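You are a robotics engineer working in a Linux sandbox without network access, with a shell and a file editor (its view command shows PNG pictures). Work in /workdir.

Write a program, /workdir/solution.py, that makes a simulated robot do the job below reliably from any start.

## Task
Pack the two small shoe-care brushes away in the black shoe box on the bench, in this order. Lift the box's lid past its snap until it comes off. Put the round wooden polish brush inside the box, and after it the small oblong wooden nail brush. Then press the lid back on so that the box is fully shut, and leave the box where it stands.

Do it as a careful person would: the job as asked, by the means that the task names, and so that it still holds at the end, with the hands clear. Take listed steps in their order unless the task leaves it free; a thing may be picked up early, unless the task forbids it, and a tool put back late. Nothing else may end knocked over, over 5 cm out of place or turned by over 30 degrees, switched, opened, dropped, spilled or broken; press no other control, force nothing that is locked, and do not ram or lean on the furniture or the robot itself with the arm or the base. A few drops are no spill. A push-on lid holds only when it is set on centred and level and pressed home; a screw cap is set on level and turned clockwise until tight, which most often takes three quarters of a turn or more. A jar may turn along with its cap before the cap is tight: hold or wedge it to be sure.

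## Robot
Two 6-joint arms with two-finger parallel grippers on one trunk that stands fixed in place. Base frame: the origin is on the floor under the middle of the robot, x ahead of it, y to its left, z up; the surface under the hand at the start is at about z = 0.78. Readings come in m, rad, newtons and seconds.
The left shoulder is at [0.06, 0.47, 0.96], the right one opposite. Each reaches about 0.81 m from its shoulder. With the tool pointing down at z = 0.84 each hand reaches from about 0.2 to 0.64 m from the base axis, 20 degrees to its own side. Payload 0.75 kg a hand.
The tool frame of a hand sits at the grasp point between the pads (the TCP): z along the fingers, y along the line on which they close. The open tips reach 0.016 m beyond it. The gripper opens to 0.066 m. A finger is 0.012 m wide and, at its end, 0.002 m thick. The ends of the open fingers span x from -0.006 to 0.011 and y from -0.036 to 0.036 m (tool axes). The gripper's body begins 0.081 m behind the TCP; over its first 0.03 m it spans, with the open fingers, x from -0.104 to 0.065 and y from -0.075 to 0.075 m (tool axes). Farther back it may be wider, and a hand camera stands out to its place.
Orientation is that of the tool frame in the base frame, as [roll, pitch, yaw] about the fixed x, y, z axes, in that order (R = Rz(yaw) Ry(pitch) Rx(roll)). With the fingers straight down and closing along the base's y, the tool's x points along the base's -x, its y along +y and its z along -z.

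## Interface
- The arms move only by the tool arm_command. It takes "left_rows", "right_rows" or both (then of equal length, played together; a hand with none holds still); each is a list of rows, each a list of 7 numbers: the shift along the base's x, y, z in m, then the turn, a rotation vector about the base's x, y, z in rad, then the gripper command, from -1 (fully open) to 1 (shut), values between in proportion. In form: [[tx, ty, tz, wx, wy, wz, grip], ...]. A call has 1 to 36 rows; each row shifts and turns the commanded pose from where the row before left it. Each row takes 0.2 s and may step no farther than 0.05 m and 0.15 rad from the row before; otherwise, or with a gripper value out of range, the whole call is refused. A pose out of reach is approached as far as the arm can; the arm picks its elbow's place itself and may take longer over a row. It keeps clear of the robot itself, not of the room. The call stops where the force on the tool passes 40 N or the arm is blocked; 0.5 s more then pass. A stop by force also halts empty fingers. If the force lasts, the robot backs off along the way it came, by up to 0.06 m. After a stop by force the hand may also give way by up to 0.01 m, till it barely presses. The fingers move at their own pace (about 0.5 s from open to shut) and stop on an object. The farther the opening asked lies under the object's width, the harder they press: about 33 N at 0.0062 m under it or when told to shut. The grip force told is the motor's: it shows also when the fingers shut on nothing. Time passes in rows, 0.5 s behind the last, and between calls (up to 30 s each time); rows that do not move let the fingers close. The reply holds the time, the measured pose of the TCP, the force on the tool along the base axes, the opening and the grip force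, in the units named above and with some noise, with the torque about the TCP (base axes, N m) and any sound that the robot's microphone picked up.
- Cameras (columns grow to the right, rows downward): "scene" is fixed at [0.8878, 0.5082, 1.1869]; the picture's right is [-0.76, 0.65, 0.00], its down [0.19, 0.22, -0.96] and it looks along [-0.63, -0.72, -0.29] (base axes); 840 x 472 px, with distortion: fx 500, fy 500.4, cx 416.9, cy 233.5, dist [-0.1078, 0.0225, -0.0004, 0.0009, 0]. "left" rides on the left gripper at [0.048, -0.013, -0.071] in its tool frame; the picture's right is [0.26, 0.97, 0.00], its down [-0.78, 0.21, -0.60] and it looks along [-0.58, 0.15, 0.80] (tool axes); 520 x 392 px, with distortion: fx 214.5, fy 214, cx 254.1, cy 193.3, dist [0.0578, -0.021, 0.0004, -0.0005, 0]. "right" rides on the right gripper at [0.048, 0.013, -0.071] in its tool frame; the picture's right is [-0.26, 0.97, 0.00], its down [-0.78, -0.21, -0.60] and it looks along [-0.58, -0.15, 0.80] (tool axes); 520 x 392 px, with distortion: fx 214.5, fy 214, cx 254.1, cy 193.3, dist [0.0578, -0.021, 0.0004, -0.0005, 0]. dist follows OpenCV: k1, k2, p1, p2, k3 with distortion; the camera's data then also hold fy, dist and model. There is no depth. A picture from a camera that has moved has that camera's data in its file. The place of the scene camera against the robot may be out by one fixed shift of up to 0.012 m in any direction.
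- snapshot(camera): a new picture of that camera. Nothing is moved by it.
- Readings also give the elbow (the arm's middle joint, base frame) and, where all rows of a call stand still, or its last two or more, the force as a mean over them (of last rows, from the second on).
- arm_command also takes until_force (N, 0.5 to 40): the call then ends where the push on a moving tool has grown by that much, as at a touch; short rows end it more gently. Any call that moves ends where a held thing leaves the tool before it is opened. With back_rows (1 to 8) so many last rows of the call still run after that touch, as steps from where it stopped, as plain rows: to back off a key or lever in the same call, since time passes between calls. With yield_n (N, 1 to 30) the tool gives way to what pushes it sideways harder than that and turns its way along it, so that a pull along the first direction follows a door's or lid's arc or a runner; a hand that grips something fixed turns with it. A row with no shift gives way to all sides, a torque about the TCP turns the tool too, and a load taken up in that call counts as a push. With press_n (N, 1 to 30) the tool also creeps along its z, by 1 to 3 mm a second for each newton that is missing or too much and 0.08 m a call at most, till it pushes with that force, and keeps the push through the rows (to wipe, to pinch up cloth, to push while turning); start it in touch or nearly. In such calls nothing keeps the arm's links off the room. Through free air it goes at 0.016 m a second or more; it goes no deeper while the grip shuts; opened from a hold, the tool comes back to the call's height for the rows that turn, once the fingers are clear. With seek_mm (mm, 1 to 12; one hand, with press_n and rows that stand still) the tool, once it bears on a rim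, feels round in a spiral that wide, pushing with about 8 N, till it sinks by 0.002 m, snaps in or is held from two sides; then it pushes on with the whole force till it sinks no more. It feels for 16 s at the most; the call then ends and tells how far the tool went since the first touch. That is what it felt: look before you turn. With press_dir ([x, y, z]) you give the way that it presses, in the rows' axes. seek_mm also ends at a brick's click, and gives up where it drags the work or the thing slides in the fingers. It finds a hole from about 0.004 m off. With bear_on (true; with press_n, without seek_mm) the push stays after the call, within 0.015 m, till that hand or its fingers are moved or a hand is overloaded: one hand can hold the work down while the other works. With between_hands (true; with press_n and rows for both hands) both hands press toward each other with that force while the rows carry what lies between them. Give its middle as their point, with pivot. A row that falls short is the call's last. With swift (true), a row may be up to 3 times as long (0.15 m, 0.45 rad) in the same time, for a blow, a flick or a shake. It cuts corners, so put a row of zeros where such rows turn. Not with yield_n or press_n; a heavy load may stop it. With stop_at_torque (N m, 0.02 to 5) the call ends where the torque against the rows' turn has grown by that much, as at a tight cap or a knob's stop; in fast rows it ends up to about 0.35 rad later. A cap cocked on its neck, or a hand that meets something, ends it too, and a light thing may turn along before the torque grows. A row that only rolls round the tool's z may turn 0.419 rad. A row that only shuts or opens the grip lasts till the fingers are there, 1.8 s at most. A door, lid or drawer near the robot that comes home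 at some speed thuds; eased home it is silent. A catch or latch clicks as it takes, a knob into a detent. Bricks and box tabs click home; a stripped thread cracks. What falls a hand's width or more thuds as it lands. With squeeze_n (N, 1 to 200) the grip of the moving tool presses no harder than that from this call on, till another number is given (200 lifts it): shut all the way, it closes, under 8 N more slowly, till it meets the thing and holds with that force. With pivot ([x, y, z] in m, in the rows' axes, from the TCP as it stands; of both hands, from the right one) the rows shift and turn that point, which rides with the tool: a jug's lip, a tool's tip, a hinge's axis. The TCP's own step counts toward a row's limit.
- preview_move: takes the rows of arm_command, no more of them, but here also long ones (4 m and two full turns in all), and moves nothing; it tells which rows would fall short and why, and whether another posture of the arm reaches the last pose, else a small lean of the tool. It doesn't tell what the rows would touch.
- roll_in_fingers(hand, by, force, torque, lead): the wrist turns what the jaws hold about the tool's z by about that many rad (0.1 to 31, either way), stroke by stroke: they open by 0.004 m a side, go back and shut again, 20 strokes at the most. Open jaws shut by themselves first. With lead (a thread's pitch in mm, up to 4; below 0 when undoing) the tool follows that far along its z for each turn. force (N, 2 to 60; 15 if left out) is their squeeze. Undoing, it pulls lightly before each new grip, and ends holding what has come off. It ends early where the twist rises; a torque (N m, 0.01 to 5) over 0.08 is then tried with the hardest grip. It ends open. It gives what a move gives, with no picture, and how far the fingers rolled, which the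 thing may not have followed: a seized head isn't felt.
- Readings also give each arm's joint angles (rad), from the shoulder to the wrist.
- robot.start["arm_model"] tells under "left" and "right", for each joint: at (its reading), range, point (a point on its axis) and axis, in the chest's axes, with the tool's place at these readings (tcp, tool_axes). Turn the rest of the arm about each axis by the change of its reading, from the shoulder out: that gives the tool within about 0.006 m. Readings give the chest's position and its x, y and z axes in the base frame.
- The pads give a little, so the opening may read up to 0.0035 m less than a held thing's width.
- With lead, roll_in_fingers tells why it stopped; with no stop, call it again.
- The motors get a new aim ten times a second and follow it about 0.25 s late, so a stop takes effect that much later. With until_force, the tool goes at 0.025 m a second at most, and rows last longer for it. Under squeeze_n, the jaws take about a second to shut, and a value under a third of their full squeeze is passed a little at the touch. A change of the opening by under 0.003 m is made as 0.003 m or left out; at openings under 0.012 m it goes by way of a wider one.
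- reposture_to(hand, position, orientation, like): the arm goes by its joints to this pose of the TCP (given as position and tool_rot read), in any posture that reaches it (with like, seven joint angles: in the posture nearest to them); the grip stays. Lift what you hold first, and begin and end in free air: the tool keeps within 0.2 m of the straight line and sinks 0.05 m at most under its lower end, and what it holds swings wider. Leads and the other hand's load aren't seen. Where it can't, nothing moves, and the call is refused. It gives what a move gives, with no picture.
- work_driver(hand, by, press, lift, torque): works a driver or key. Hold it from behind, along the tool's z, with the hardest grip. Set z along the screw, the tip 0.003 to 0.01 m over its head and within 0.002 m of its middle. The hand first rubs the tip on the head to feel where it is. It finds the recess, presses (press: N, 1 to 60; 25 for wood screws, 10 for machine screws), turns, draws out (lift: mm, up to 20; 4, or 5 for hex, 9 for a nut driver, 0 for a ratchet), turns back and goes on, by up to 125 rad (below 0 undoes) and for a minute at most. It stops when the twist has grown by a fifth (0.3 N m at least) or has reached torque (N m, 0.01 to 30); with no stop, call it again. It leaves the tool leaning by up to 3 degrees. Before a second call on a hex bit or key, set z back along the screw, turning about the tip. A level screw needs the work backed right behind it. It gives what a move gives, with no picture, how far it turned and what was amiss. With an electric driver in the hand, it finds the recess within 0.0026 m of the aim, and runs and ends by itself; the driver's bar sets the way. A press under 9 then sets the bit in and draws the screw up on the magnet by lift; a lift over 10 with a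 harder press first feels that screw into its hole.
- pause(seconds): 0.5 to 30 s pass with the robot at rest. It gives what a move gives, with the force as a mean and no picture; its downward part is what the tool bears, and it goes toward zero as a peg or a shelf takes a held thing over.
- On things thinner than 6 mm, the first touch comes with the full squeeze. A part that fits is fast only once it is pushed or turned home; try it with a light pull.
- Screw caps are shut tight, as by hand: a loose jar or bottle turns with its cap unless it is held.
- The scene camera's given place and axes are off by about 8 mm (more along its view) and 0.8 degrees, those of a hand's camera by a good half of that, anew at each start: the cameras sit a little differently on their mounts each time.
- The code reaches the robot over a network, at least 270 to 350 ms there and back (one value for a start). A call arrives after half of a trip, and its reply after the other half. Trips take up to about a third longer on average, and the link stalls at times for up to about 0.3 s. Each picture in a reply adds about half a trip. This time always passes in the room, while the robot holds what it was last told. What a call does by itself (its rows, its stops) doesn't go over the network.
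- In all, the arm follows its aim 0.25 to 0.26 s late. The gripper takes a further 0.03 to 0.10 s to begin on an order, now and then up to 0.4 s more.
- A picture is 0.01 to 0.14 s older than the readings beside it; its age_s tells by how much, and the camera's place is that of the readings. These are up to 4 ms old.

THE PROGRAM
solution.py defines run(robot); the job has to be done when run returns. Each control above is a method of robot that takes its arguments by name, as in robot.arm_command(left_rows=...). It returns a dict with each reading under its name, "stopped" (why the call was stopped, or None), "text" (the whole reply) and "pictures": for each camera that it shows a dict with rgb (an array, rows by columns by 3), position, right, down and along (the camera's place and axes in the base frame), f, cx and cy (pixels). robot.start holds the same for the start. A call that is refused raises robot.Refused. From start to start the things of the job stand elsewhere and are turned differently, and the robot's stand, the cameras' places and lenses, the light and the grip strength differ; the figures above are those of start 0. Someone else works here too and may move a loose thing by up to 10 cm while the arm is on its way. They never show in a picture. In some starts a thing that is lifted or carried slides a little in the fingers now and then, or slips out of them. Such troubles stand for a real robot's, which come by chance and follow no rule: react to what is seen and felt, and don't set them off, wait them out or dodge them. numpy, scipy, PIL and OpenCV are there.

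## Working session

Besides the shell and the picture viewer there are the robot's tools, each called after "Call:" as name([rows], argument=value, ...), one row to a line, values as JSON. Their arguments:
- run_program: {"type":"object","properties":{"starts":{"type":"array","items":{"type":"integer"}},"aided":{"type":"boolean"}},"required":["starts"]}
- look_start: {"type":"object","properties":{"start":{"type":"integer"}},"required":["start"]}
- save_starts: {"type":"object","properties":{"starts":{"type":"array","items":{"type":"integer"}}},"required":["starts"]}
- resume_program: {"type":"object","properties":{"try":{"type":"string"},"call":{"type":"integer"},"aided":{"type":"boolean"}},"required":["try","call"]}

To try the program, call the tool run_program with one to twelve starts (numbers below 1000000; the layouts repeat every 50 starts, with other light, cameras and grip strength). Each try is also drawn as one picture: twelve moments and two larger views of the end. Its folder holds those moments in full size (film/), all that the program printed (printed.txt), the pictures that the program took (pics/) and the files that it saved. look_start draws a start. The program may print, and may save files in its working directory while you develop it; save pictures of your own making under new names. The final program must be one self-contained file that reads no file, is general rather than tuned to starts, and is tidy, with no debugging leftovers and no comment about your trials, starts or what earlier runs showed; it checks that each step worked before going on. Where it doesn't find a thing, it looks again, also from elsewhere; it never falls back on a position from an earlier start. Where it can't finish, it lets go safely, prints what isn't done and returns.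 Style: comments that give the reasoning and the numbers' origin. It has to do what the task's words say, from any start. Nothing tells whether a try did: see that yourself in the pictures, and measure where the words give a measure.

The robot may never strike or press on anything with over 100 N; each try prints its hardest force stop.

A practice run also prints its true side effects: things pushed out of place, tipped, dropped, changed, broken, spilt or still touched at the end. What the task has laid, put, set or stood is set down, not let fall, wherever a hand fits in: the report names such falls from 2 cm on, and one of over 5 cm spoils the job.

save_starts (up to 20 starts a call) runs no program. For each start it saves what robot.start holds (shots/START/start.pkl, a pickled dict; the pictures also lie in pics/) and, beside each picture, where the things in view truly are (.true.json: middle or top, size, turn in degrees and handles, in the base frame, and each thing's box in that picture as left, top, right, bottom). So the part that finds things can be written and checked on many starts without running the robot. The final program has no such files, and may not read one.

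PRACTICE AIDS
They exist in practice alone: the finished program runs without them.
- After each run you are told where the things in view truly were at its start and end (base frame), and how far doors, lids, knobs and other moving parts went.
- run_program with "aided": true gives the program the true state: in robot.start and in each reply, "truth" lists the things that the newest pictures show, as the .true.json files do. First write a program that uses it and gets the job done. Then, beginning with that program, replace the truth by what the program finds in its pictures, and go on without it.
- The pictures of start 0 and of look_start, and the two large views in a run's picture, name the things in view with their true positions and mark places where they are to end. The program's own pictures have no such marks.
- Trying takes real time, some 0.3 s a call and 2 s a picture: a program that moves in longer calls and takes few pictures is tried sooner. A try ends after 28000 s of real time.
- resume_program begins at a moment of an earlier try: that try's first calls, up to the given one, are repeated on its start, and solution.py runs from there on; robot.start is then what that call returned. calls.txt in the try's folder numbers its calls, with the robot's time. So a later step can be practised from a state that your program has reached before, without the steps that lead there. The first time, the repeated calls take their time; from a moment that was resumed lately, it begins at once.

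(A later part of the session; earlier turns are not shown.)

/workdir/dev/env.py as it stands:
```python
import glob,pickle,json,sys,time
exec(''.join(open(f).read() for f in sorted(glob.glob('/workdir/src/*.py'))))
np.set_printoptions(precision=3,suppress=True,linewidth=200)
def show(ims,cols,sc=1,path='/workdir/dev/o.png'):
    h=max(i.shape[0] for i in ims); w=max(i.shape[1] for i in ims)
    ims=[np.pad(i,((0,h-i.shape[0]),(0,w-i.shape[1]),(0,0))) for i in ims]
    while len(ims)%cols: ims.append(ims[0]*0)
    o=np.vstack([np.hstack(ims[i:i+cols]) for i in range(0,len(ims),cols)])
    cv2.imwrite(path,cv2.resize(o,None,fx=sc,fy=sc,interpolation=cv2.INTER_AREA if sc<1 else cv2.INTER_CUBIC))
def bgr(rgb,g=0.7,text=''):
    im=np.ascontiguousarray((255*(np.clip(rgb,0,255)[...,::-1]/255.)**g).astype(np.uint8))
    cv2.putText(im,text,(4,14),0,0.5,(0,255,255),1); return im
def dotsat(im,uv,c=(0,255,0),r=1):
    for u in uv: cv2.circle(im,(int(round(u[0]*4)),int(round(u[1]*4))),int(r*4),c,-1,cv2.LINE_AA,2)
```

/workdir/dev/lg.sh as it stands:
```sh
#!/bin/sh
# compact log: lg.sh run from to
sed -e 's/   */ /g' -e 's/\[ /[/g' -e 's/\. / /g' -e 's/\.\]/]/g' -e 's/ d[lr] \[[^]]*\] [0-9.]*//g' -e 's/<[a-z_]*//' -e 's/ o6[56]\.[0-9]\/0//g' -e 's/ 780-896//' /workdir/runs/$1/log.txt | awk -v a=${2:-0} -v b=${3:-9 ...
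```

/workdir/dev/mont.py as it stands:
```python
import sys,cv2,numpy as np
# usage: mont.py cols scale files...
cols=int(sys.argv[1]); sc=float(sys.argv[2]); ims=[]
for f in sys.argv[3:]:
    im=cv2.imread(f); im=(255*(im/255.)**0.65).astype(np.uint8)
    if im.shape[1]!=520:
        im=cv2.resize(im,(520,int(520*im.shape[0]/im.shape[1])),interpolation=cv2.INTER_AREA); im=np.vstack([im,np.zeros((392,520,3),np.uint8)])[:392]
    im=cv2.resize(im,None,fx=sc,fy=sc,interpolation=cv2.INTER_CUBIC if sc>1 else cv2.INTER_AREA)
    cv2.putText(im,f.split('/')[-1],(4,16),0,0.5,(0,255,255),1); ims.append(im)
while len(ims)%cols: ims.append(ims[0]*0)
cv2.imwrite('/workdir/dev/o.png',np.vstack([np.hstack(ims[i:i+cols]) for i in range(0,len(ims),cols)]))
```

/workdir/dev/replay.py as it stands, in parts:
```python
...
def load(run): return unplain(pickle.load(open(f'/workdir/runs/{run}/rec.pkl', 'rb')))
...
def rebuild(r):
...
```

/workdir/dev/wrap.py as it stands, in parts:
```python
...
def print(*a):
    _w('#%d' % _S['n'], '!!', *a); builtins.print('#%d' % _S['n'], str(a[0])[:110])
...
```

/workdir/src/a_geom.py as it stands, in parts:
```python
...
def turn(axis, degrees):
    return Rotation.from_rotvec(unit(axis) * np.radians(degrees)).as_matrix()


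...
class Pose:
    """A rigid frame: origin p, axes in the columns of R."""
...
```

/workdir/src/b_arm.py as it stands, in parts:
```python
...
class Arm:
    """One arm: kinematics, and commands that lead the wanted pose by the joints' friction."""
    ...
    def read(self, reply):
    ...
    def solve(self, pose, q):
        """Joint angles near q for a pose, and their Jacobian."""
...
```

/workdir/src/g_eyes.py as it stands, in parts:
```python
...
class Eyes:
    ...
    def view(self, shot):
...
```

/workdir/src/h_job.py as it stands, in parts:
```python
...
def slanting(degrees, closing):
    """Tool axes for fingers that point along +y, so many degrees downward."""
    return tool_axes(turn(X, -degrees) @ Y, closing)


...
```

View /workdir/runs/021_start0/film.png

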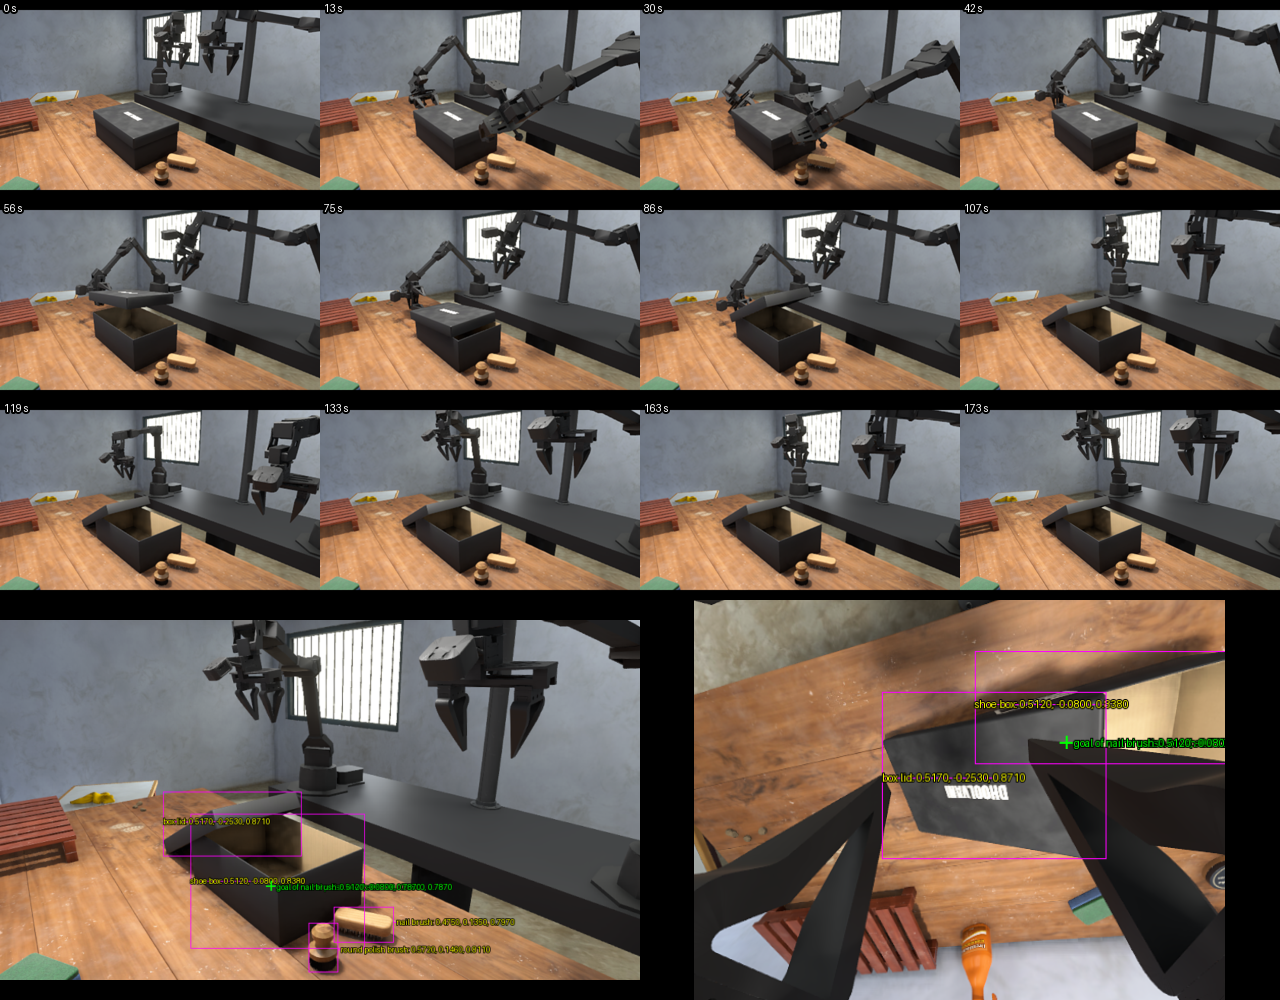

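```bash
cd /workdir; ls runs/021_start0/v035* runs/021_start0/v046* runs/021_start0/v054*; python3 dev/mont.py 2 1.3 runs/021_start0/v035* $(ls runs/021_start0/v046* | tail -2) runs/021_start0/v054*
```

```text
runs/021_start0/v035_16_left.jpg
runs/021_start0/v035_17_right.jpg
runs/021_start0/v046_18_left.jpg
runs/021_start0/v046_19_right.jpg
runs/021_start0/v054_21_left.jpg
runs/021_start0/v054_22_right.jpg
```

View /workdir/dev/o.png

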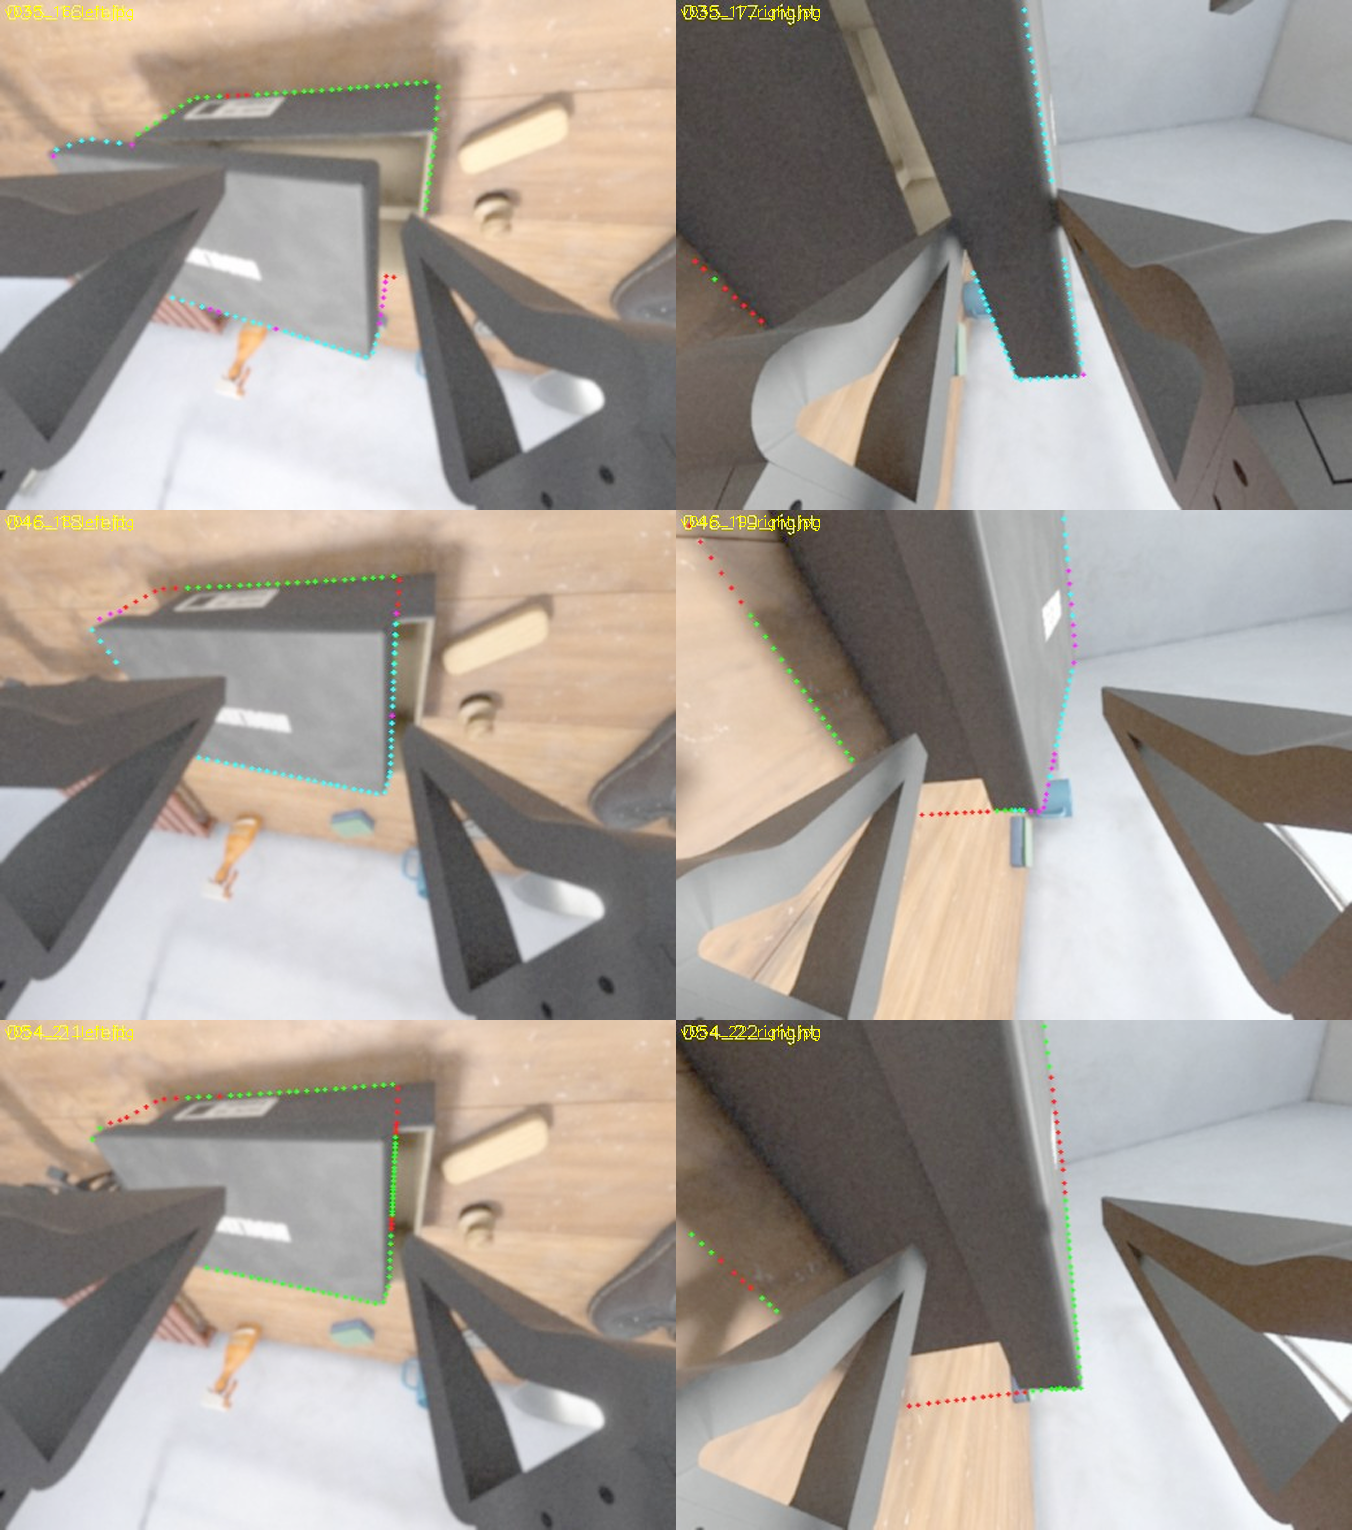

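```bash
cd /workdir; sh dev/lg.sh 021_start63 6 97 180 | grep -v "travel\|draw_back"
```

```text
#6 sight [123] [0.78] s1.6 box [460 -155] y-0.1 | 
#7 15s pry L[460 26 876] F[-14 11 3] o0.0/18 R[444 -339 858] F[2 -2 5] o30.0/0 | 
#9 sight [125] [0.8] s1.1 box [459 -154] y-0.1 | 
#10 18s pry L[462 17 864] F[-13 12 4] o0.0/18 R[448 -326 858] F[-4 -1 4] o30.0/0 | lid[460 -152 882 y-90 t0 864-900] box[460 -152 838 y-90 t0]
#11 19s pry L[464 16 864] F[-14 14 4] o0.0/18 R[445 -325 858] F[2 -3 4] o30.0/0 | lid[460 -151 882 y-90 t0 864-900] box[460 -151 838 y-90 t0]
#12 20s pry L[465 16 865] F[4 1 -6] o0.0/18 R[448 -326 859] F[-12 -3 6] o30.0/0 | lid[460 -152 882 y-90 t0 864-900] box[460 -152 838 y-90 t0]
#13 21s pry L[461 16 863] F[16 -11 -6] o0.0/18 R[446 -326 857] F[6 -4 2] o30.0/0 | 
#14 24s pry L[460 17 861] F[-6 25 -2] o0.0/18 R[449 -321 855] F[-11 -19 4] o29.7/0 | lid[460 -149 882 y-90 t0 864-900] box[460 -149 838 y-90 t0]
#15 26s pry R[447 -321 863] F[8 -20 -11] o29.7/0 | 
#16 28s pry R[451 -321 867] F[-12 -20 4] o30.0/0 | lid[461 -148 884 y-90 t1 864-903] box[461 -149 839 y-90 t1 780-899]
#17 31s pry R[455 -322 870] F[-15 -20 4] o29.7/0 | lid[467 -148 889 y-89 t2 864-915] box[465 -149 845 y-89 t2 780-910]
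#18 >> ['heard: pop']
#18 33s pry R[460 -322 871] F[-14 -23 5] o30.0/0 | lid[474 -145 892 y-90 t5 863-921] box[470 -148 847 y-90 t6 780-915]
#19 35s pry R[454 -321 857] F[15 -18 -8] o30.0/0 | lid[468 -148 884 y-91 t0 865-902] box[468 -149 838 y-90 t0 780-897]
#24 sight [61, 63] [0.95 0.81] s1.4 box [461 -155] y-1.0 lid/seat [-0 1 5] [-0.2 0.9 0.3] | 
#25 46s pinch_lid R[457 -342 884] F[2 -1 4] | 
#26 sight [58] [0.79] s2.7 box [459 -154] y-1.2 | 
#27 48s pinch_lid R[456 -328 885] F[11 -4 -11] | 
#28 50s pinch_lid R[455 -318 885] F[10 -2 -9] | 
#30 sight [99] [0.68] s1.3 box [458 -154] y-1.1 | 
#31 52s pinch_lid R[456 -318 885] F[8 -1 -2] o35.1/23 | lid[468 -147 884 y-90 t0 865-903] box[468 -147 838 y-90 t0]
#32 56s lift_lid R[444 -353 950] F[1 2 5] o35.1/23 | lid[454 -182 974 y-90 t11 921-1027] box[468 -145 838 y-90 t0]
#34 sight [57, 57] [0.86 0.66] s1.3 box [458 -151] y-1.2 lid/seat [-13 -37 93] [9.6 -6 0.2] | lid[453 -183 974 y-90 t11 921-1027]
#35 58s lift_lid R[444 -349 934] F[2 -2 4] o35.1/23 | lid[456 -178 954 y-90 t10 905-1003]
#36 61s lift_lid R[444 -349 908] F[-10 3 5] o35.1/23 | lid[456 -179 928 y-90 t10 879-977]
#37 62s lift_lid R[454 -350 909] F[-11 1 5] o35.1/23 | lid[467 -179 930 y-90 t10 880-980] box[469 -145 838 y-90 t0]
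#38 64s lift_lid R[455 -350 899] F[-12 2 8] o35.1/23 | lid[468 -179 920 y-90 t8 875-965] box[470 -145 839 y-90 t1 780-899]
#39 66s lift_lid R[456 -350 889] F[-11 0 12] o36.3/23 | lid[468 -179 911 y-89 t12 858-965] box[471 -145 838 y-90 t0]
#40 >> ["right hand out of reach, approached as far as the arm can: row 1 (row 1: the arm can't take that pose from this posture; short by 0.0 m and 0.07 rad)"]
#40 68s let_lid_go R[456 -350 889] F[-3 1 0] | lid[468 -179 911 y-89 t12 858-964] box[472 -145 838 y-90 t0]
#41 70s let_lid_go R[457 -351 878] F[10 -5 -5] | lid[469 -177 916 y-89 t13 857-975] box[473 -142 838 y-89 t0]
#42 72s lift_lid R[457 -351 878] F[11 -6 -5] | lid[469 -176 917 y-89 t14 857-977]
#47 sight [46, 27] [0.58 0.36] s1.2 box [464 -148] y-0.4 lid/seat [-6 -67 10] [0.6 -1.1 0.4] | 
#47 sight [34, 51] [0.49 0.57] s1.5 box [463 -146] y0.0 lid/seat [-21 -4 16] [-3.3 -2.2 0.5] | 
#48 81s pinch_lid R[443 -339 908] F[11 -4 -8] | lid[418 -166 905 y-73 t14 856-954] box[473 -141 838 y-89 t0]
#49 sight [19] [0.26] s1.1 box [464 -146] y0.2 | lid[418 -166 905 y-73 t14 856-955]
#50 83s lift_lid R[443 -338 909] F[9 -4 -8] | lid[418 -165 905 y-73 t14 856-955]
#52 !! Setback: the box is not where it was
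#54 sight [58] [0.36] s3.1 box [447 -171] y8.6 | 
#54 sight [59] [0.37] s4.5 box [456 -174] y13.2 | 
#54 sight [60] [0.37] s2.9 box [447 -139] y7.4 | 
#57 sight [120] [0.55] s2.3 box [441 -167] y13.7 | 
#60 sight [104] [0.67] s2.2 box [439 -174] y13.0 | 
#60 sight [106] [0.68] s1.5 box [432 -159] y15.2 | 
#60 sight [107] [0.68] s2.0 box [430 -171] y14.0 | 
#63 sight [102] [0.53] s1.6 box [435 -162] y14.8 | 
#63 sight [99] [0.55] s4.3 box [447 -186] y11.5 | 
#63 !! Setback: the shoe box was not found
#65 sight [56] [0.6] s1.5 box [438 -164] y12.3 | 
#65 sight [58] [0.63] s3.9 box [463 -170] y8.1 | 
#68 sight [108] [0.7] s1.9 box [439 -169] y14.4 | 
#68 sight [111] [0.76] s4.0 box [452 -179] y12.2 | 
#71 sight [38, 88] [0.84 0.8 ] s3.5 box [438 -169] y14.0 lid/seat [-22 5 24] [4 -10.4 2.3] | 
#74 sight [71] [0.57] s3.5 box [433 -162] y15.1 | 
#75 126s push_lid L[354 10 931] F[2 0 5] o0.0/18 | 
#76 127s push_lid L[355 10 930] F[2 0 6] o0.0/19 | 
#77 130s push_lid L[390 -2 930] F[-12 11 1] o0.0/18 | 
#82 sight [45, 85] [0.78 0.78] s1.7 box [434 -163] y14.7 lid/seat [-21 2 19] [5.8 -12.9 1.2] | 
#83 140s pinch_lid R[468 -347 885] F[2 -2 4] | 
#84 sight [59] [0.82] s3.1 box [432 -165] y14.4 | 
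#85 142s pinch_lid R[459 -335 885] F[12 -4 -9] | 
#86 143s pinch_lid R[458 -335 885] F[2 0 -9] | 
#87 145s pinch_lid R[459 -331 889] F[10 -3 -9] | 
#89 sight [111] [0.69] s2.5 box [432 -163] y14.3 | 
#90 148s pinch_lid R[459 -332 892] F[6 -2 -6] o0.0/18 | lid[421 -187 944 y-75 t31 832-1056] box[475 -132 838 y-88 t0]
#91 150s lift_lid R[459 -331 893] F[9 -2 -6] | lid[446 -242 934 y-79 t54 779-1089] box[478 -118 838 y-88 t0]
#93 !! Setback: the lid is not loose between the fingers
#96 sight [3, 21] [0.05 0.24] s0.8 box [431 -165] y13.1 lid/seat [-27 -8 23] [7.4 -13.6 -1.1] | 
#96 sight [3, 22] [0.04 0.3 ] s1.2 box [438 -165] y13.0 lid/seat [4 -7 12] [6 -0.5 -2.4] | 
#96 !! Setback: the lid is not seen on the box
end lid[433 -285 885 y-67 t30 778-993] box[478 -118 838 y-88 t0] round[505 221 811 y-42 t0 780-842] nail[528 106 797 y-108 t0 780-814]
```

```bash
cd /workdir; sh dev/lg.sh 021_start14 9 130 170 | grep -v "travel\|draw_back" | awk '!/ sight \[[0-9]+\] /'
```

```text
#10 18s pry L[503 17 866] F[-18 16 3] o0.0/25 R[487 -324 857] F[-14 -1 6] o29.9/0 | 
#11 19s pry L[504 16 866] F[2 0 2] o0.0/26 R[488 -324 859] F[-9 0 -2] o29.9/0 | lid[510 -151 882 y-90 t0 864-900] box[510 -151 838 y-90 t0]
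#12 20s pry R[487 -324 856] F[15 -5 -8] o29.9/0 | 
#13 21s pry R[485 -323 857] F[1 -3 -8] o29.9/0 | lid[510 -150 882 y-90 t0 864-900] box[510 -150 838 y-90 t0]
#14 24s pry L[504 18 865] F[-10 26 1] o0.0/26 R[490 -318 858] F[-13 -20 4] o29.8/0 | lid[509 -148 883 y-90 t0 864-901] box[509 -147 838 y-90 t0 780-897]
#15 26s pry R[487 -318 864] F[15 -20 -11] o29.8/0 | lid[510 -147 883 y-90 t0 864-901] box[510 -147 838 y-90 t0 780-897]
#16 28s pry R[490 -318 869] F[-16 -18 3] o29.8/0 | lid[512 -147 885 y-90 t1 864-905] box[512 -148 840 y-90 t1 780-901]
#17 30s pry R[495 -317 872] F[-18 -20 5] o29.8/0 | lid[518 -147 889 y-90 t3 864-915] box[516 -148 845 y-90 t3 780-910]
#18 >> ['heard: pop']
#18 32s pry R[500 -317 872] F[-16 -20 5] o29.9/0 | lid[521 -145 892 y-89 t4 864-920] box[517 -147 845 y-90 t4 780-911]
#19 34s pry R[494 -318 858] F[18 -17 -9] o29.9/0 | lid[517 -148 884 y-90 t0 865-903] box[517 -148 838 y-90 t0 780-897]
#24 sight [62, 66] [0.95 0.84] s1.1 box [503 -154] y-0.9 lid/seat [1 2 4] [-0.8 1.2 -0.7] | 
#25 45s pinch_lid R[499 -339 885] F[3 0 4] | 
#27 47s pinch_lid R[495 -330 883] F[15 -3 -10] | 
#28 48s pinch_lid R[495 -331 883] F[-3 1 -8] | 
#29 49s pinch_lid R[496 -330 886] F[15 -2 -12] | 
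#30 50s pinch_lid R[494 -331 884] F[12 0 -10] | 
#31 52s pinch_lid R[496 -322 886] F[16 -4 -10] | 
#34 55s pinch_lid R[496 -322 886] F[10 -2 -2] o34.7/33 | lid[516 -148 884 y-90 t0 865-902]
#35 58s lift_lid R[485 -356 952] F[1 1 4] o34.7/33 | lid[503 -184 975 y-89 t10 924-1026]
#37 sight [59, 60] [0.92 0.7 ] s1.4 box [498 -155] y-0.9 lid/seat [-9 -35 91] [7.4 -7.3 -1.1] | lid[503 -184 974 y-89 t10 923-1025]
#38 61s lift_lid R[486 -356 935] F[-14 3 6] o34.7/33 | lid[501 -184 960 y-88 t11 907-1013]
#39 62s lift_lid R[486 -355 932] F[4 -2 3] o34.7/32 | lid[502 -183 956 y-88 t10 904-1007]
#40 64s lift_lid R[486 -355 906] F[-13 3 6] o34.7/33 | lid[501 -183 932 y-88 t11 879-984]
#41 66s lift_lid R[498 -357 906] F[-15 1 7] o34.7/33 | lid[514 -184 931 y-89 t11 879-983] box[517 -148 838 y-89 t0]
#42 68s lift_lid R[498 -357 898] F[-13 2 9] o34.8/33 | lid[513 -185 925 y-88 t10 875-975] box[517 -148 838 y-89 t0 780-897]
#43 >> ['stopped in row 5 (right hand): the held thing left the tool; the commanded pose is now the measured one']
#43 70s lift_lid R[497 -356 885] F[-5 1 0] o0.0/27 | lid[517 -167 897 y-89 t6 861-932] box[517 -147 838 y-89 t0]
#44 72s lift_lid R[496 -356 885] F[-3 1 0] | 
#46 !! Setback: stopped in row 5 (right hand): the held thing left the tool
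#49 sight [63, 55] [0.81 0.75] s1.3 box [501 -155] y-0.8 lid/seat [4 -18 13] [5 1.5 -1.3] | 
#49 sight [65, 57] [0.83 0.77] s1.3 box [502 -154] y-0.6 lid/seat [0 -21 14] [5.9 0.5 0.2] | 
#50 80s pinch_lid R[499 -363 879] F[-14 2 6] | 
#52 82s pinch_lid R[505 -347 880] F[-9 0 6] | 
#53 83s pinch_lid R[501 -347 880] F[4 0 4] | 
#54 86s pinch_lid R[503 -331 879] F[13 -4 -12] | 
#57 88s pinch_lid R[503 -330 883] F[4 -2 -1] o34.8/33 | lid[517 -166 898 y-89 t6 862-933]
#58 92s slide_lid_aside R[503 -440 885] F[-14 8 8] o34.5/32 | lid[518 -276 898 y-89 t6 863-933]
#59 94s let_lid_go R[503 -440 884] F[-8 3 5] o65.5/1 | lid[517 -278 890 y-89 t9 848-932]
#60 96s let_lid_go R[503 -440 863] F[17 -7 -10] | lid[518 -282 885 y-89 t11 838-932]
#61 97s slide_lid_aside R[502 -439 863] F[15 -6 -10] | 
#66 sight [60, 71] [0.94 0.76] s0.8 box [505 -154] y-0.6 lid/seat [-0 -137 5] [10.3 0.6 0.3] | 
#68 brushes nail0 [238 82] c0.73 v0.98 nail0 [246 197] c0.62 v1.00 nail0 [575 161] c0.86 v1.00
#70 brushes nail0 [565 163] c0.90 v1.00
#72 brushes nail0 [241 152] c0.62 v0.75 nail0 [569 164] c0.80 v0.69
#74 brushes nail1 [233 267] c0.57 v1.00 nail1 [241 165] c0.48 v1.00 roun0 [601 48] c0.45 v1.00
#76 brushes nail0 [566 168] c0.83 v0.50 roun0 [598 51] c0.53 v1.00
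#78 brushes nail0 [594 63] c0.47 v0.30
#78 !! Setback: the round polish brush is not where it was
#80 brushes nail0 [581 159] c0.87 v1.00
#82 brushes nail0 [567 163] c0.89 v1.00
#84 brushes nail2 [262 332] c0.42 v0.75 nail2 [670 330] c0.37 v1.00 nail0 [574 159] c0.82 v0.31
#86 brushes nail0 [277 550] c0.67 v0.50 nail0 [575 160] c0.69 v1.00
#88 brushes nail0 [614 334] c0.86 v0.50 nail2 [619 484] c0.64 v0.50 nail2 [619 485] c0.60 v0.50 roun1 [581 165] c0.90 v0.33
#90 brushes nail0 [340 542] c0.45 v1.00 nail2 [434 539] c0.34 v0.77
#92 brushes nail0 [564 165] c0.77 v0.50 nail0 [613 334] c0.86 v1.00 nail0 [569 520] c0.52 v0.84
#94 brushes 
#96 brushes nail0 [483 536] c0.64 v1.00
#98 brushes nail0 [572 167] c0.89 v1.00 nail2 [254 169] c0.35 v0.75 roun0 [597 51] c0.56 v1.00
#100 brushes nail0 [563 164] c0.84 v0.50 roun0 [596 50] c0.54 v1.00
#102 brushes roun0 [597 50] c0.57 v0.90
#103 187s pick L[594 51 875] F[-26 16 -1] | 
#104 brushes roun0 [596 50] c0.55 v0.96
#105 190s pick L[593 48 837] F[5 -4 4] o57.0/0 | 
#106 brushes roun0 [596 50] c0.42 v0.95
#107 193s pick L[592 49 835] F[-5 4 3] o28.6/32 | round[601 57 812 y24 t3 780-844]
#108 194s pick L[593 50 868] F[-1 1 -9] o28.6/33 | round[601 58 845 y25 t3 812-877]
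#112 200s put L[486 -42 985] F[0 0 4] o28.6/33 | round[501 -33 960 y19 t14 924-996]
#113 203s put L[484 -41 877] F[-21 24 -3] o28.6/33 | round[497 -28 853 y17 t15 816-891]
#114 204s put L[484 -43 862] F[4 -5 4] o28.6/33 | round[496 -30 839 y16 t14 801-876]
#115 206s put L[483 -43 859] F[-14 16 1] o42.5/0 | round[499 -18 815 y20 t0 784-846]
#116 209s put L[485 -44 998] F[0 0 -8] o42.5/0 | 
#118 brushes roun0 [492 -25] c0.86 v0.39
#120 brushes 
#122 brushes roun0 [490 -25] c0.86 v0.16
#122 !! Setback: the round polish brush is not seen in the box
#124 brushes nail0 [241 89] c0.70 v0.84 nail0 [243 197] c0.60 v1.00 nail0 [573 165] c0.84 v1.00 nail2 [300 536] c0.41 v1.00
#126 brushes nail0 [562 165] c0.89 v1.00
#128 brushes nail0 [241 154] c0.57 v0.75 nail0 [568 164] c0.80 v0.53
#130 brushes nail0 [350 536] c0.48 v1.00 nail2 [430 533] c0.56 v1.00
end lid[513 -130 882 y-90 t0 864-900] box[513 -130 838 y-90 t0] round[497 0 815 y19 t0 784-846] nail[516 -87 829 y-22 t71 778-879]
```

```bash
cd /workdir; cat > dev/k1.py <<'EOF'
exec(open('/workdir/dev/env.py').read())
st=pickle.load(open('shots/13/start.pkl','rb')); arm=Arm('right',st)
print(np.array(st['arm_model']['right']['range'])[arm.joints]); print(np.round(arm.axes,2))
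for bx,by in ((.46,-.15),(.51,-.15),(.46,-.05)):
  q=arm.solve(Pose([bx,by-.2,.9],slanting(45,-X)),arm.q)[0]; q=arm.solve(Pose([bx,by-.2,.9],slanting(25,-X)),q)[0]; q=arm.solve(Pose([bx,by-.2,.9],slanting(8,Z-X)),q)[0]
  for dy,z,sl,yaw in ((-.17,.885,8,0),(-.2,.889,1.5,0),(-.2,.91,0,0),(-.2,.91,0,3),(-.2,.91,-4,3),(-.3,.884,1.5,0),(-.3,.863,15,0),(-.37,.88,0,0)):
    q,J=arm.solve(Pose([bx,by+dy,z],turn(Z,yaw)@slanting(sl,Z)),q); print(bx,by,dy,z,sl,yaw,q)
EOF
python3 dev/k1.py; grep -n "out of reach" runs/021*/log.txt | cut -c1-220
```

```text
[[-3.054  3.054]
 [-1.815  1.222]
 [ 0.035  3.107]
 [-3.054  3.054]
 [-1.833  2.199]
 [-3.054  3.054]]
[[ 0.    0.    1.  ]
 [-0.86  0.51  0.  ]
 [-0.86  0.51  0.  ]
 [ 0.5   0.86  0.12]
 [-0.86  0.51  0.  ]
 [-0.01 -0.01 -1.  ]]
0.46 -0.15 -0.17 0.885 8 0 [-0.119  0.665  1.87   1.393  1.524 -0.969]
0.46 -0.15 -0.2 0.889 1.5 0 [-0.197  0.724  1.836  1.391  1.657 -1.001]
0.46 -0.15 -0.2 0.91 0 0 [-0.197  0.682  1.846  1.408  1.684 -0.967]
0.46 -0.15 -0.2 0.91 0 3 [-0.192  0.701  1.8    1.373  1.716 -0.946]
0.46 -0.15 -0.2 0.91 -4 3 [-0.19   0.738  1.792  1.41   1.767 -0.967]
0.46 -0.15 -0.3 0.884 1.5 0 [-0.422  0.796  1.691  1.212  1.802 -0.964]
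0.46 -0.15 -0.3 0.863 15 0 [-0.408  0.725  1.72   1.091  1.619 -0.941]
0.46 -0.15 -0.37 0.88 0 0 [-0.558  0.89   1.516  1.136  1.935 -0.917]
0.51 -0.15 -0.17 0.885 8 0 [-0.106  0.766  1.637  1.398  1.539 -0.838]
0.51 -0.15 -0.2 0.889 1.5 0 [-0.176  0.822  1.604  1.42   1.666 -0.865]
0.51 -0.15 -0.2 0.91 0 0 [-0.176  0.783  1.613  1.44   1.69  -0.834]
0.51 -0.15 -0.2 0.91 0 3 [-0.171  0.806  1.561  1.409  1.727 -0.81 ]
0.51 -0.15 -0.2 0.91 -4 3 [-0.17   0.84   1.553  1.454  1.774 -0.827]
0.51 -0.15 -0.3 0.884 1.5 0 [-0.38   0.897  1.454  1.278  1.819 -0.823]
0.51 -0.15 -0.3 0.863 15 0 [-0.367  0.831  1.485  1.129  1.651 -0.812]
0.51 -0.15 -0.37 0.88 0 0 [-0.507  0.999  1.267  1.229  1.953 -0.763]
0.46 -0.05 -0.17 0.885 8 0 [ 0.129  0.666  1.867  1.596  1.383 -0.956]
0.46 -0.05 -0.2 0.889 1.5 0 [ 0.05   0.711  1.869  1.599  1.522 -1.01 ]
0.46 -0.05 -0.2 0.91 0 0 [ 0.05   0.668  1.879  1.612  1.543 -0.977]
0.46 -0.05 -0.2 0.91 0 3 [ 0.05   0.688  1.832  1.568  1.573 -0.95 ]
0.46 -0.05 -0.2 0.91 -4 3 [ 0.051  0.725  1.823  1.608  1.63  -0.977]
0.46 -0.05 -0.3 0.884 1.5 0 [-0.197  0.738  1.832  1.39   1.655 -1.011]
0.46 -0.05 -0.3 0.863 15 0 [-0.181  0.667  1.854  1.272  1.461 -0.958]
0.46 -0.05 -0.37 0.88 0 0 [-0.358  0.798  1.737  1.271  1.773 -0.996]
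runs/021_start63/log.txt:41:#40 >> ["right hand out of reach, approached as far as the arm can: row 1 (row 1: the arm can't take that pose from this posture; short by 0.0 m and 0.07 rad)"]
```

```bash
cd /workdir; sh dev/lg.sh 021_start51 30 150 200 | grep -v "draw_back" | awk '!/ sight \[[0-9]+\] /' | awk 'NR<14 || NR>27' | cut -c1-190
```

```text
#31 53s pinch_lid R[463 -218 886] F[-3 -1 -2] o34.6/32 | lid[470 -49 884 y-90 t0 865-902] box[470 -49 838 y-90 t0]
#32 56s lift_lid R[452 -254 951] F[15 2 -10] o34.6/33 | lid[457 -87 974 y-89 t10 923-1025] box[469 -48 838 y-90 t0]
#34 sight [54, 76] [0.92 0.84] s1.4 box [462 -53] y-0.1 lid/seat [-8 -36 89] [7.6 -6.5 -1.3] | lid[456 -87 974 y-89 t10 923-1025]
#35 59s lift_lid R[451 -251 934] F[-14 0 5] o34.6/33 | lid[453 -83 959 y-88 t10 907-1010]
#36 60s lift_lid R[453 -252 933] F[-7 -1 5] o34.6/33 | lid[455 -84 958 y-89 t11 906-1010]
#37 62s lift_lid R[452 -253 907] F[-14 0 6] o34.6/33 | lid[455 -85 933 y-89 t11 879-987]
#38 64s lift_lid R[463 -253 906] F[-14 -1 7] o34.6/33 | lid[465 -85 930 y-88 t11 878-983]
#39 66s lift_lid R[465 -253 899] F[-14 -1 11] o34.9/33 | lid[466 -85 926 y-88 t10 875-976] box[471 -48 840 y-90 t1 780-899]
#40 68s lift_lid R[462 -253 880] F[6 0 5] o34.9/33 | lid[468 -84 898 y-89 t7 860-937] box[468 -48 838 y-90 t0]
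#41 70s let_lid_go R[462 -252 879] F[5 -1 3] | lid[468 -84 896 y-90 t7 859-932]
#42 72s let_lid_go R[462 -253 885] F[15 0 -10] | 
#43 73s lift_lid R[462 -253 885] F[13 0 -9] | 
#46 79s travel L[347 49 1082] F[-4 4 -10] R[463 -328 905] F[-13 2 6] | 
#67 110s travel L[252 200 1046] F[10 -14 6] | 
#68 brushes nail0 [264 141] c0.92 v1.00 roun0 [543 159] c0.65 v1.00
#69 114s travel L[516 174 961] F[-26 15 -8] | 
#70 brushes roun0 [540 160] c0.76 v1.00
#71 119s travel L[539 157 918] F[4 -3 6] | 
#72 brushes roun0 [540 160] c0.75 v1.00
#73 122s pick L[542 159 877] F[5 -3 6] | 
#74 brushes roun0 [540 160] c0.68 v0.99
#75 124s pick L[539 159 836] F[4 -2 6] o57.0/0 | 
#76 brushes roun0 [541 159] c0.63 v0.95
#77 127s pick L[538 158 835] F[4 -2 7] o28.8/33 | round[540 162 811 y26 t0 780-842]
#78 129s pick L[537 159 867] F[-2 1 -10] o28.8/33 | round[538 163 843 y26 t1 812-875]
#79 133s travel L[449 1 983] F[-18 20 -7] o28.8/34 | round[454 2 959 y-2 t7 925-994]
#82 135s put L[454 -2 990] F[8 -10 1] o28.8/33 | round[459 -2 966 y-2 t8 930-1001]
#83 136s put L[454 -2 982] F[16 -19 2] o28.8/33 | round[459 -2 958 y-2 t8 923-993]
#84 138s put L[451 3 980] F[3 -5 -6] o28.8/33 | round[456 3 956 y-3 t7 921-990]
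#85 139s put L[453 0 984] F[18 -18 2] o28.8/33 | round[458 0 959 y-2 t8 924-994]
#86 142s put L[451 -1 864] F[-15 17 1] o28.8/33 | round[455 1 840 y-4 t1 808-872]
#87 144s put L[453 -1 844] F[-2 1 4] o28.8/33 | round[457 1 820 y-5 t1 789-852]
#88 146s put L[452 -1 845] F[-16 17 -2] o42.9/0 | round[458 1 815 y-5 t0 784-846]
#89 149s put L[454 -2 998] F[24 -25 6] o42.9/0 | 
#90 152s travel L[445 62 978] F[3 -2 5] | 
#91 brushes roun0 [458 1] c0.92 v1.00
#92 156s travel L[252 200 1046] F[11 -13 4] | 
#93 brushes nail0 [266 145] c0.89 v1.00
#94 160s travel L[254 164 968] F[2 -2 8] | 
#95 brushes nail0 [265 146] c0.93 v1.00
#96 170s travel L[294 159 890] F[2 -2 6] | 
#97 brushes nail0 [267 145] c0.91 v0.50
#98 173s pick L[285 153 849] F[0 -1 5] | 
#99 brushes nail0 [263 143] c0.93 v0.91
#100 177s pick L[279 150 810] F[3 -3 6] o59.8/0 | 
#101 brushes nail0 [262 143] c0.94 v0.73
#102 179s pick L[279 150 809] F[-2 4 6] o34.9/33 | 
#103 >> ['stopped in row 4 (left hand): the held thing left the tool; the commanded pose is now the measured one']
#103 182s pick L[280 151 849] F[1 -1 1] o0.0/25 | nail[267 152 797 y21 t0 780-814]
#103 !! Setback: stopped in row 4 (left hand): the held thing left the tool
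#104 184s travel L[254 195 1043] F[11 -13 4] | 
#105 brushes nail0 [263 152] c0.92 v1.00
#106 192s travel L[292 162 893] F[1 -3 7] | 
#107 brushes nail0 [264 151] c0.94 v0.55
#108 196s pick L[283 157 850] F[2 -4 6] | 
#109 brushes nail0 [261 151] c0.94 v0.98
#110 199s pick L[278 158 808] F[4 -4 6] o59.8/0 | 
#111 brushes nail0 [261 151] c0.95 v0.73
#112 201s pick L[277 158 807] F[-1 3 4] o34.9/33 | nail[266 153 797 y21 t0 780-814]
#113 203s pick L[277 160 845] F[-2 1 -11] o34.9/33 | nail[266 154 835 y22 t1 817-852]
#114 209s travel L[498 65 974] F[-18 16 -5] o34.9/33 | nail[506 52 961 y92 t19 935-987]
#117 211s put L[501 63 982] F[4 -5 -5] o34.9/33 | nail[508 51 973 y93 t19 948-998]
#118 212s put L[500 63 982] F[25 -26 5] o34.9/33 | nail[507 51 973 y92 t19 949-998]
#119 214s put L[498 65 984] F[24 -25 5] o34.9/33 | nail[505 53 975 y92 t19 950-999]
#120 217s put L[498 67 843] F[-24 24 -1] o34.9/33 | nail[504 57 832 y93 t16 802-861]
#121 219s put L[502 64 827] F[-16 16 2] o34.9/33 | nail[508 54 815 y93 t16 786-845]
#122 221s put L[502 64 826] F[-10 11 2] o48.6/0 | nail[509 56 801 y95 t0 784-818]
#123 224s put L[506 62 998] F[5 -5 -4] o48.6/0 | 
#124 229s travel L[444 63 972] F[-13 13 -4] | 
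#125 brushes nail0 [508 79] c0.80 v0.50 roun0 [457 -1] c0.89 v1.00
#126 232s travel L[354 54 1078] F[3 -2 -7] R[465 -431 904] F[-13 5 6] | 
#128 sight [55, 75] [0.93 0.83] s0.8 box [465 -48] y0.1 lid/seat [2 -142 1] [11 0.1 0.4] | 
#129 239s travel R[468 -396 892] F[4 -2 5] | 
#132 242s push_lid R[472 -368 867] F[5 -2 6] o0.0/26 | 
#133 243s push_lid R[472 -366 867] F[15 -1 -3] o0.0/26 | 
#134 250s push_lid R[471 -214 895] F[-14 -7 2] o0.0/26 | lid[468 -38 883 y-90 t0 865-901] box[468 -39 838 y-90 t0] round[458 11 815 y-5 t0 784-846] nail[509 66 801 y94 t0 784-818]
#137 258s travel L[351 56 1077] F[-3 4 2] R[475 -429 905] F[-6 3 5] | 
#139 sight [42, 35] [0.55 0.44] s2.2 box [467 -30] y0.1 lid/seat [5 -144 -5] [3.3 0.4 1.9] | 
#139 sight [55, 58] [0.95 0.89] s1.4 box [467 -36] y0.1 lid/seat [-0 1 3] [0.5 0 0.4] | 
#140 265s travel L[346 234 1062] F[12 -11 5] R[465 -37 946] F[3 5 6] o0.0/25 | 
#141 267s press_lid R[464 -39 920] F[4 2 7] o0.0/25 | 
#142 269s press_lid R[464 -39 920] F[-8 -9 5] o0.0/25 | 
#143 >> ['heard: snap']
#143 271s press_lid R[464 -39 919] F[-9 -11 8] o0.0/25 | lid[468 -38 882 y-90 t0 864-900]
#144 273s press_lid R[464 -39 960] F[-1 -2 -10] o0.0/25 | lid[467 -39 882 y-90 t0 864-900] box[467 -39 838 y-90 t0] round[457 11 815 y-5 t0 784-846] nail[508 65 801 y94 t0 784-818]
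#145 278s travel L[351 63 1077] F[-14 20 -12] R[466 -277 906] F[1 0 5] | 
#147 sight [56, 71] [0.86 0.85] s1.6 box [468 -37] y0.1 lid/seat [-1 -1 5] [0.1 -0 0.3] | 
#148 281s leave L[350 63 1079] F[-11 16 -12] R[465 -273 994] F[-2 0 -8] | 
#148 !! Done.
end lid[467 -39 882 y-90 t0 864-900] box[467 -39 838 y-90 t0] round[457 11 815 y-5 t0 784-846] nail[508 65 801 y94 t0 784-818]
```

```bash
cd /workdir; cat > dev/t4.py <<'EOF'
exec(open('/workdir/dev/replay.py').read())
ims=[]
f=lambda a,lo,hi: cv2.applyColorMap((np.clip((a-lo)/(hi-lo),0,1)*255).astype(np.uint8),cv2.COLORMAP_TURBO)
for a in sys.argv[1:]:
    run,n,k=a.split(':'); r=[x for x in load(run) if x['n']==int(n)][0]; e,shots,_=rebuild(r); v=e.view(shots[int(k)])
    R,G,B=np.moveaxis(v.rgb,-1,0)
    ims+=[bgr(v.rgb,.6,a),f(v.brown,0,1),f((R-B)/(R+10),0,.6)]
show(ims,3,0.8)
EOF
python3 dev/t4.py 021_start0:46:1 021_start63:24:1 021_start14:9:0 021_start51:128:0
```

```text
(no output)
```

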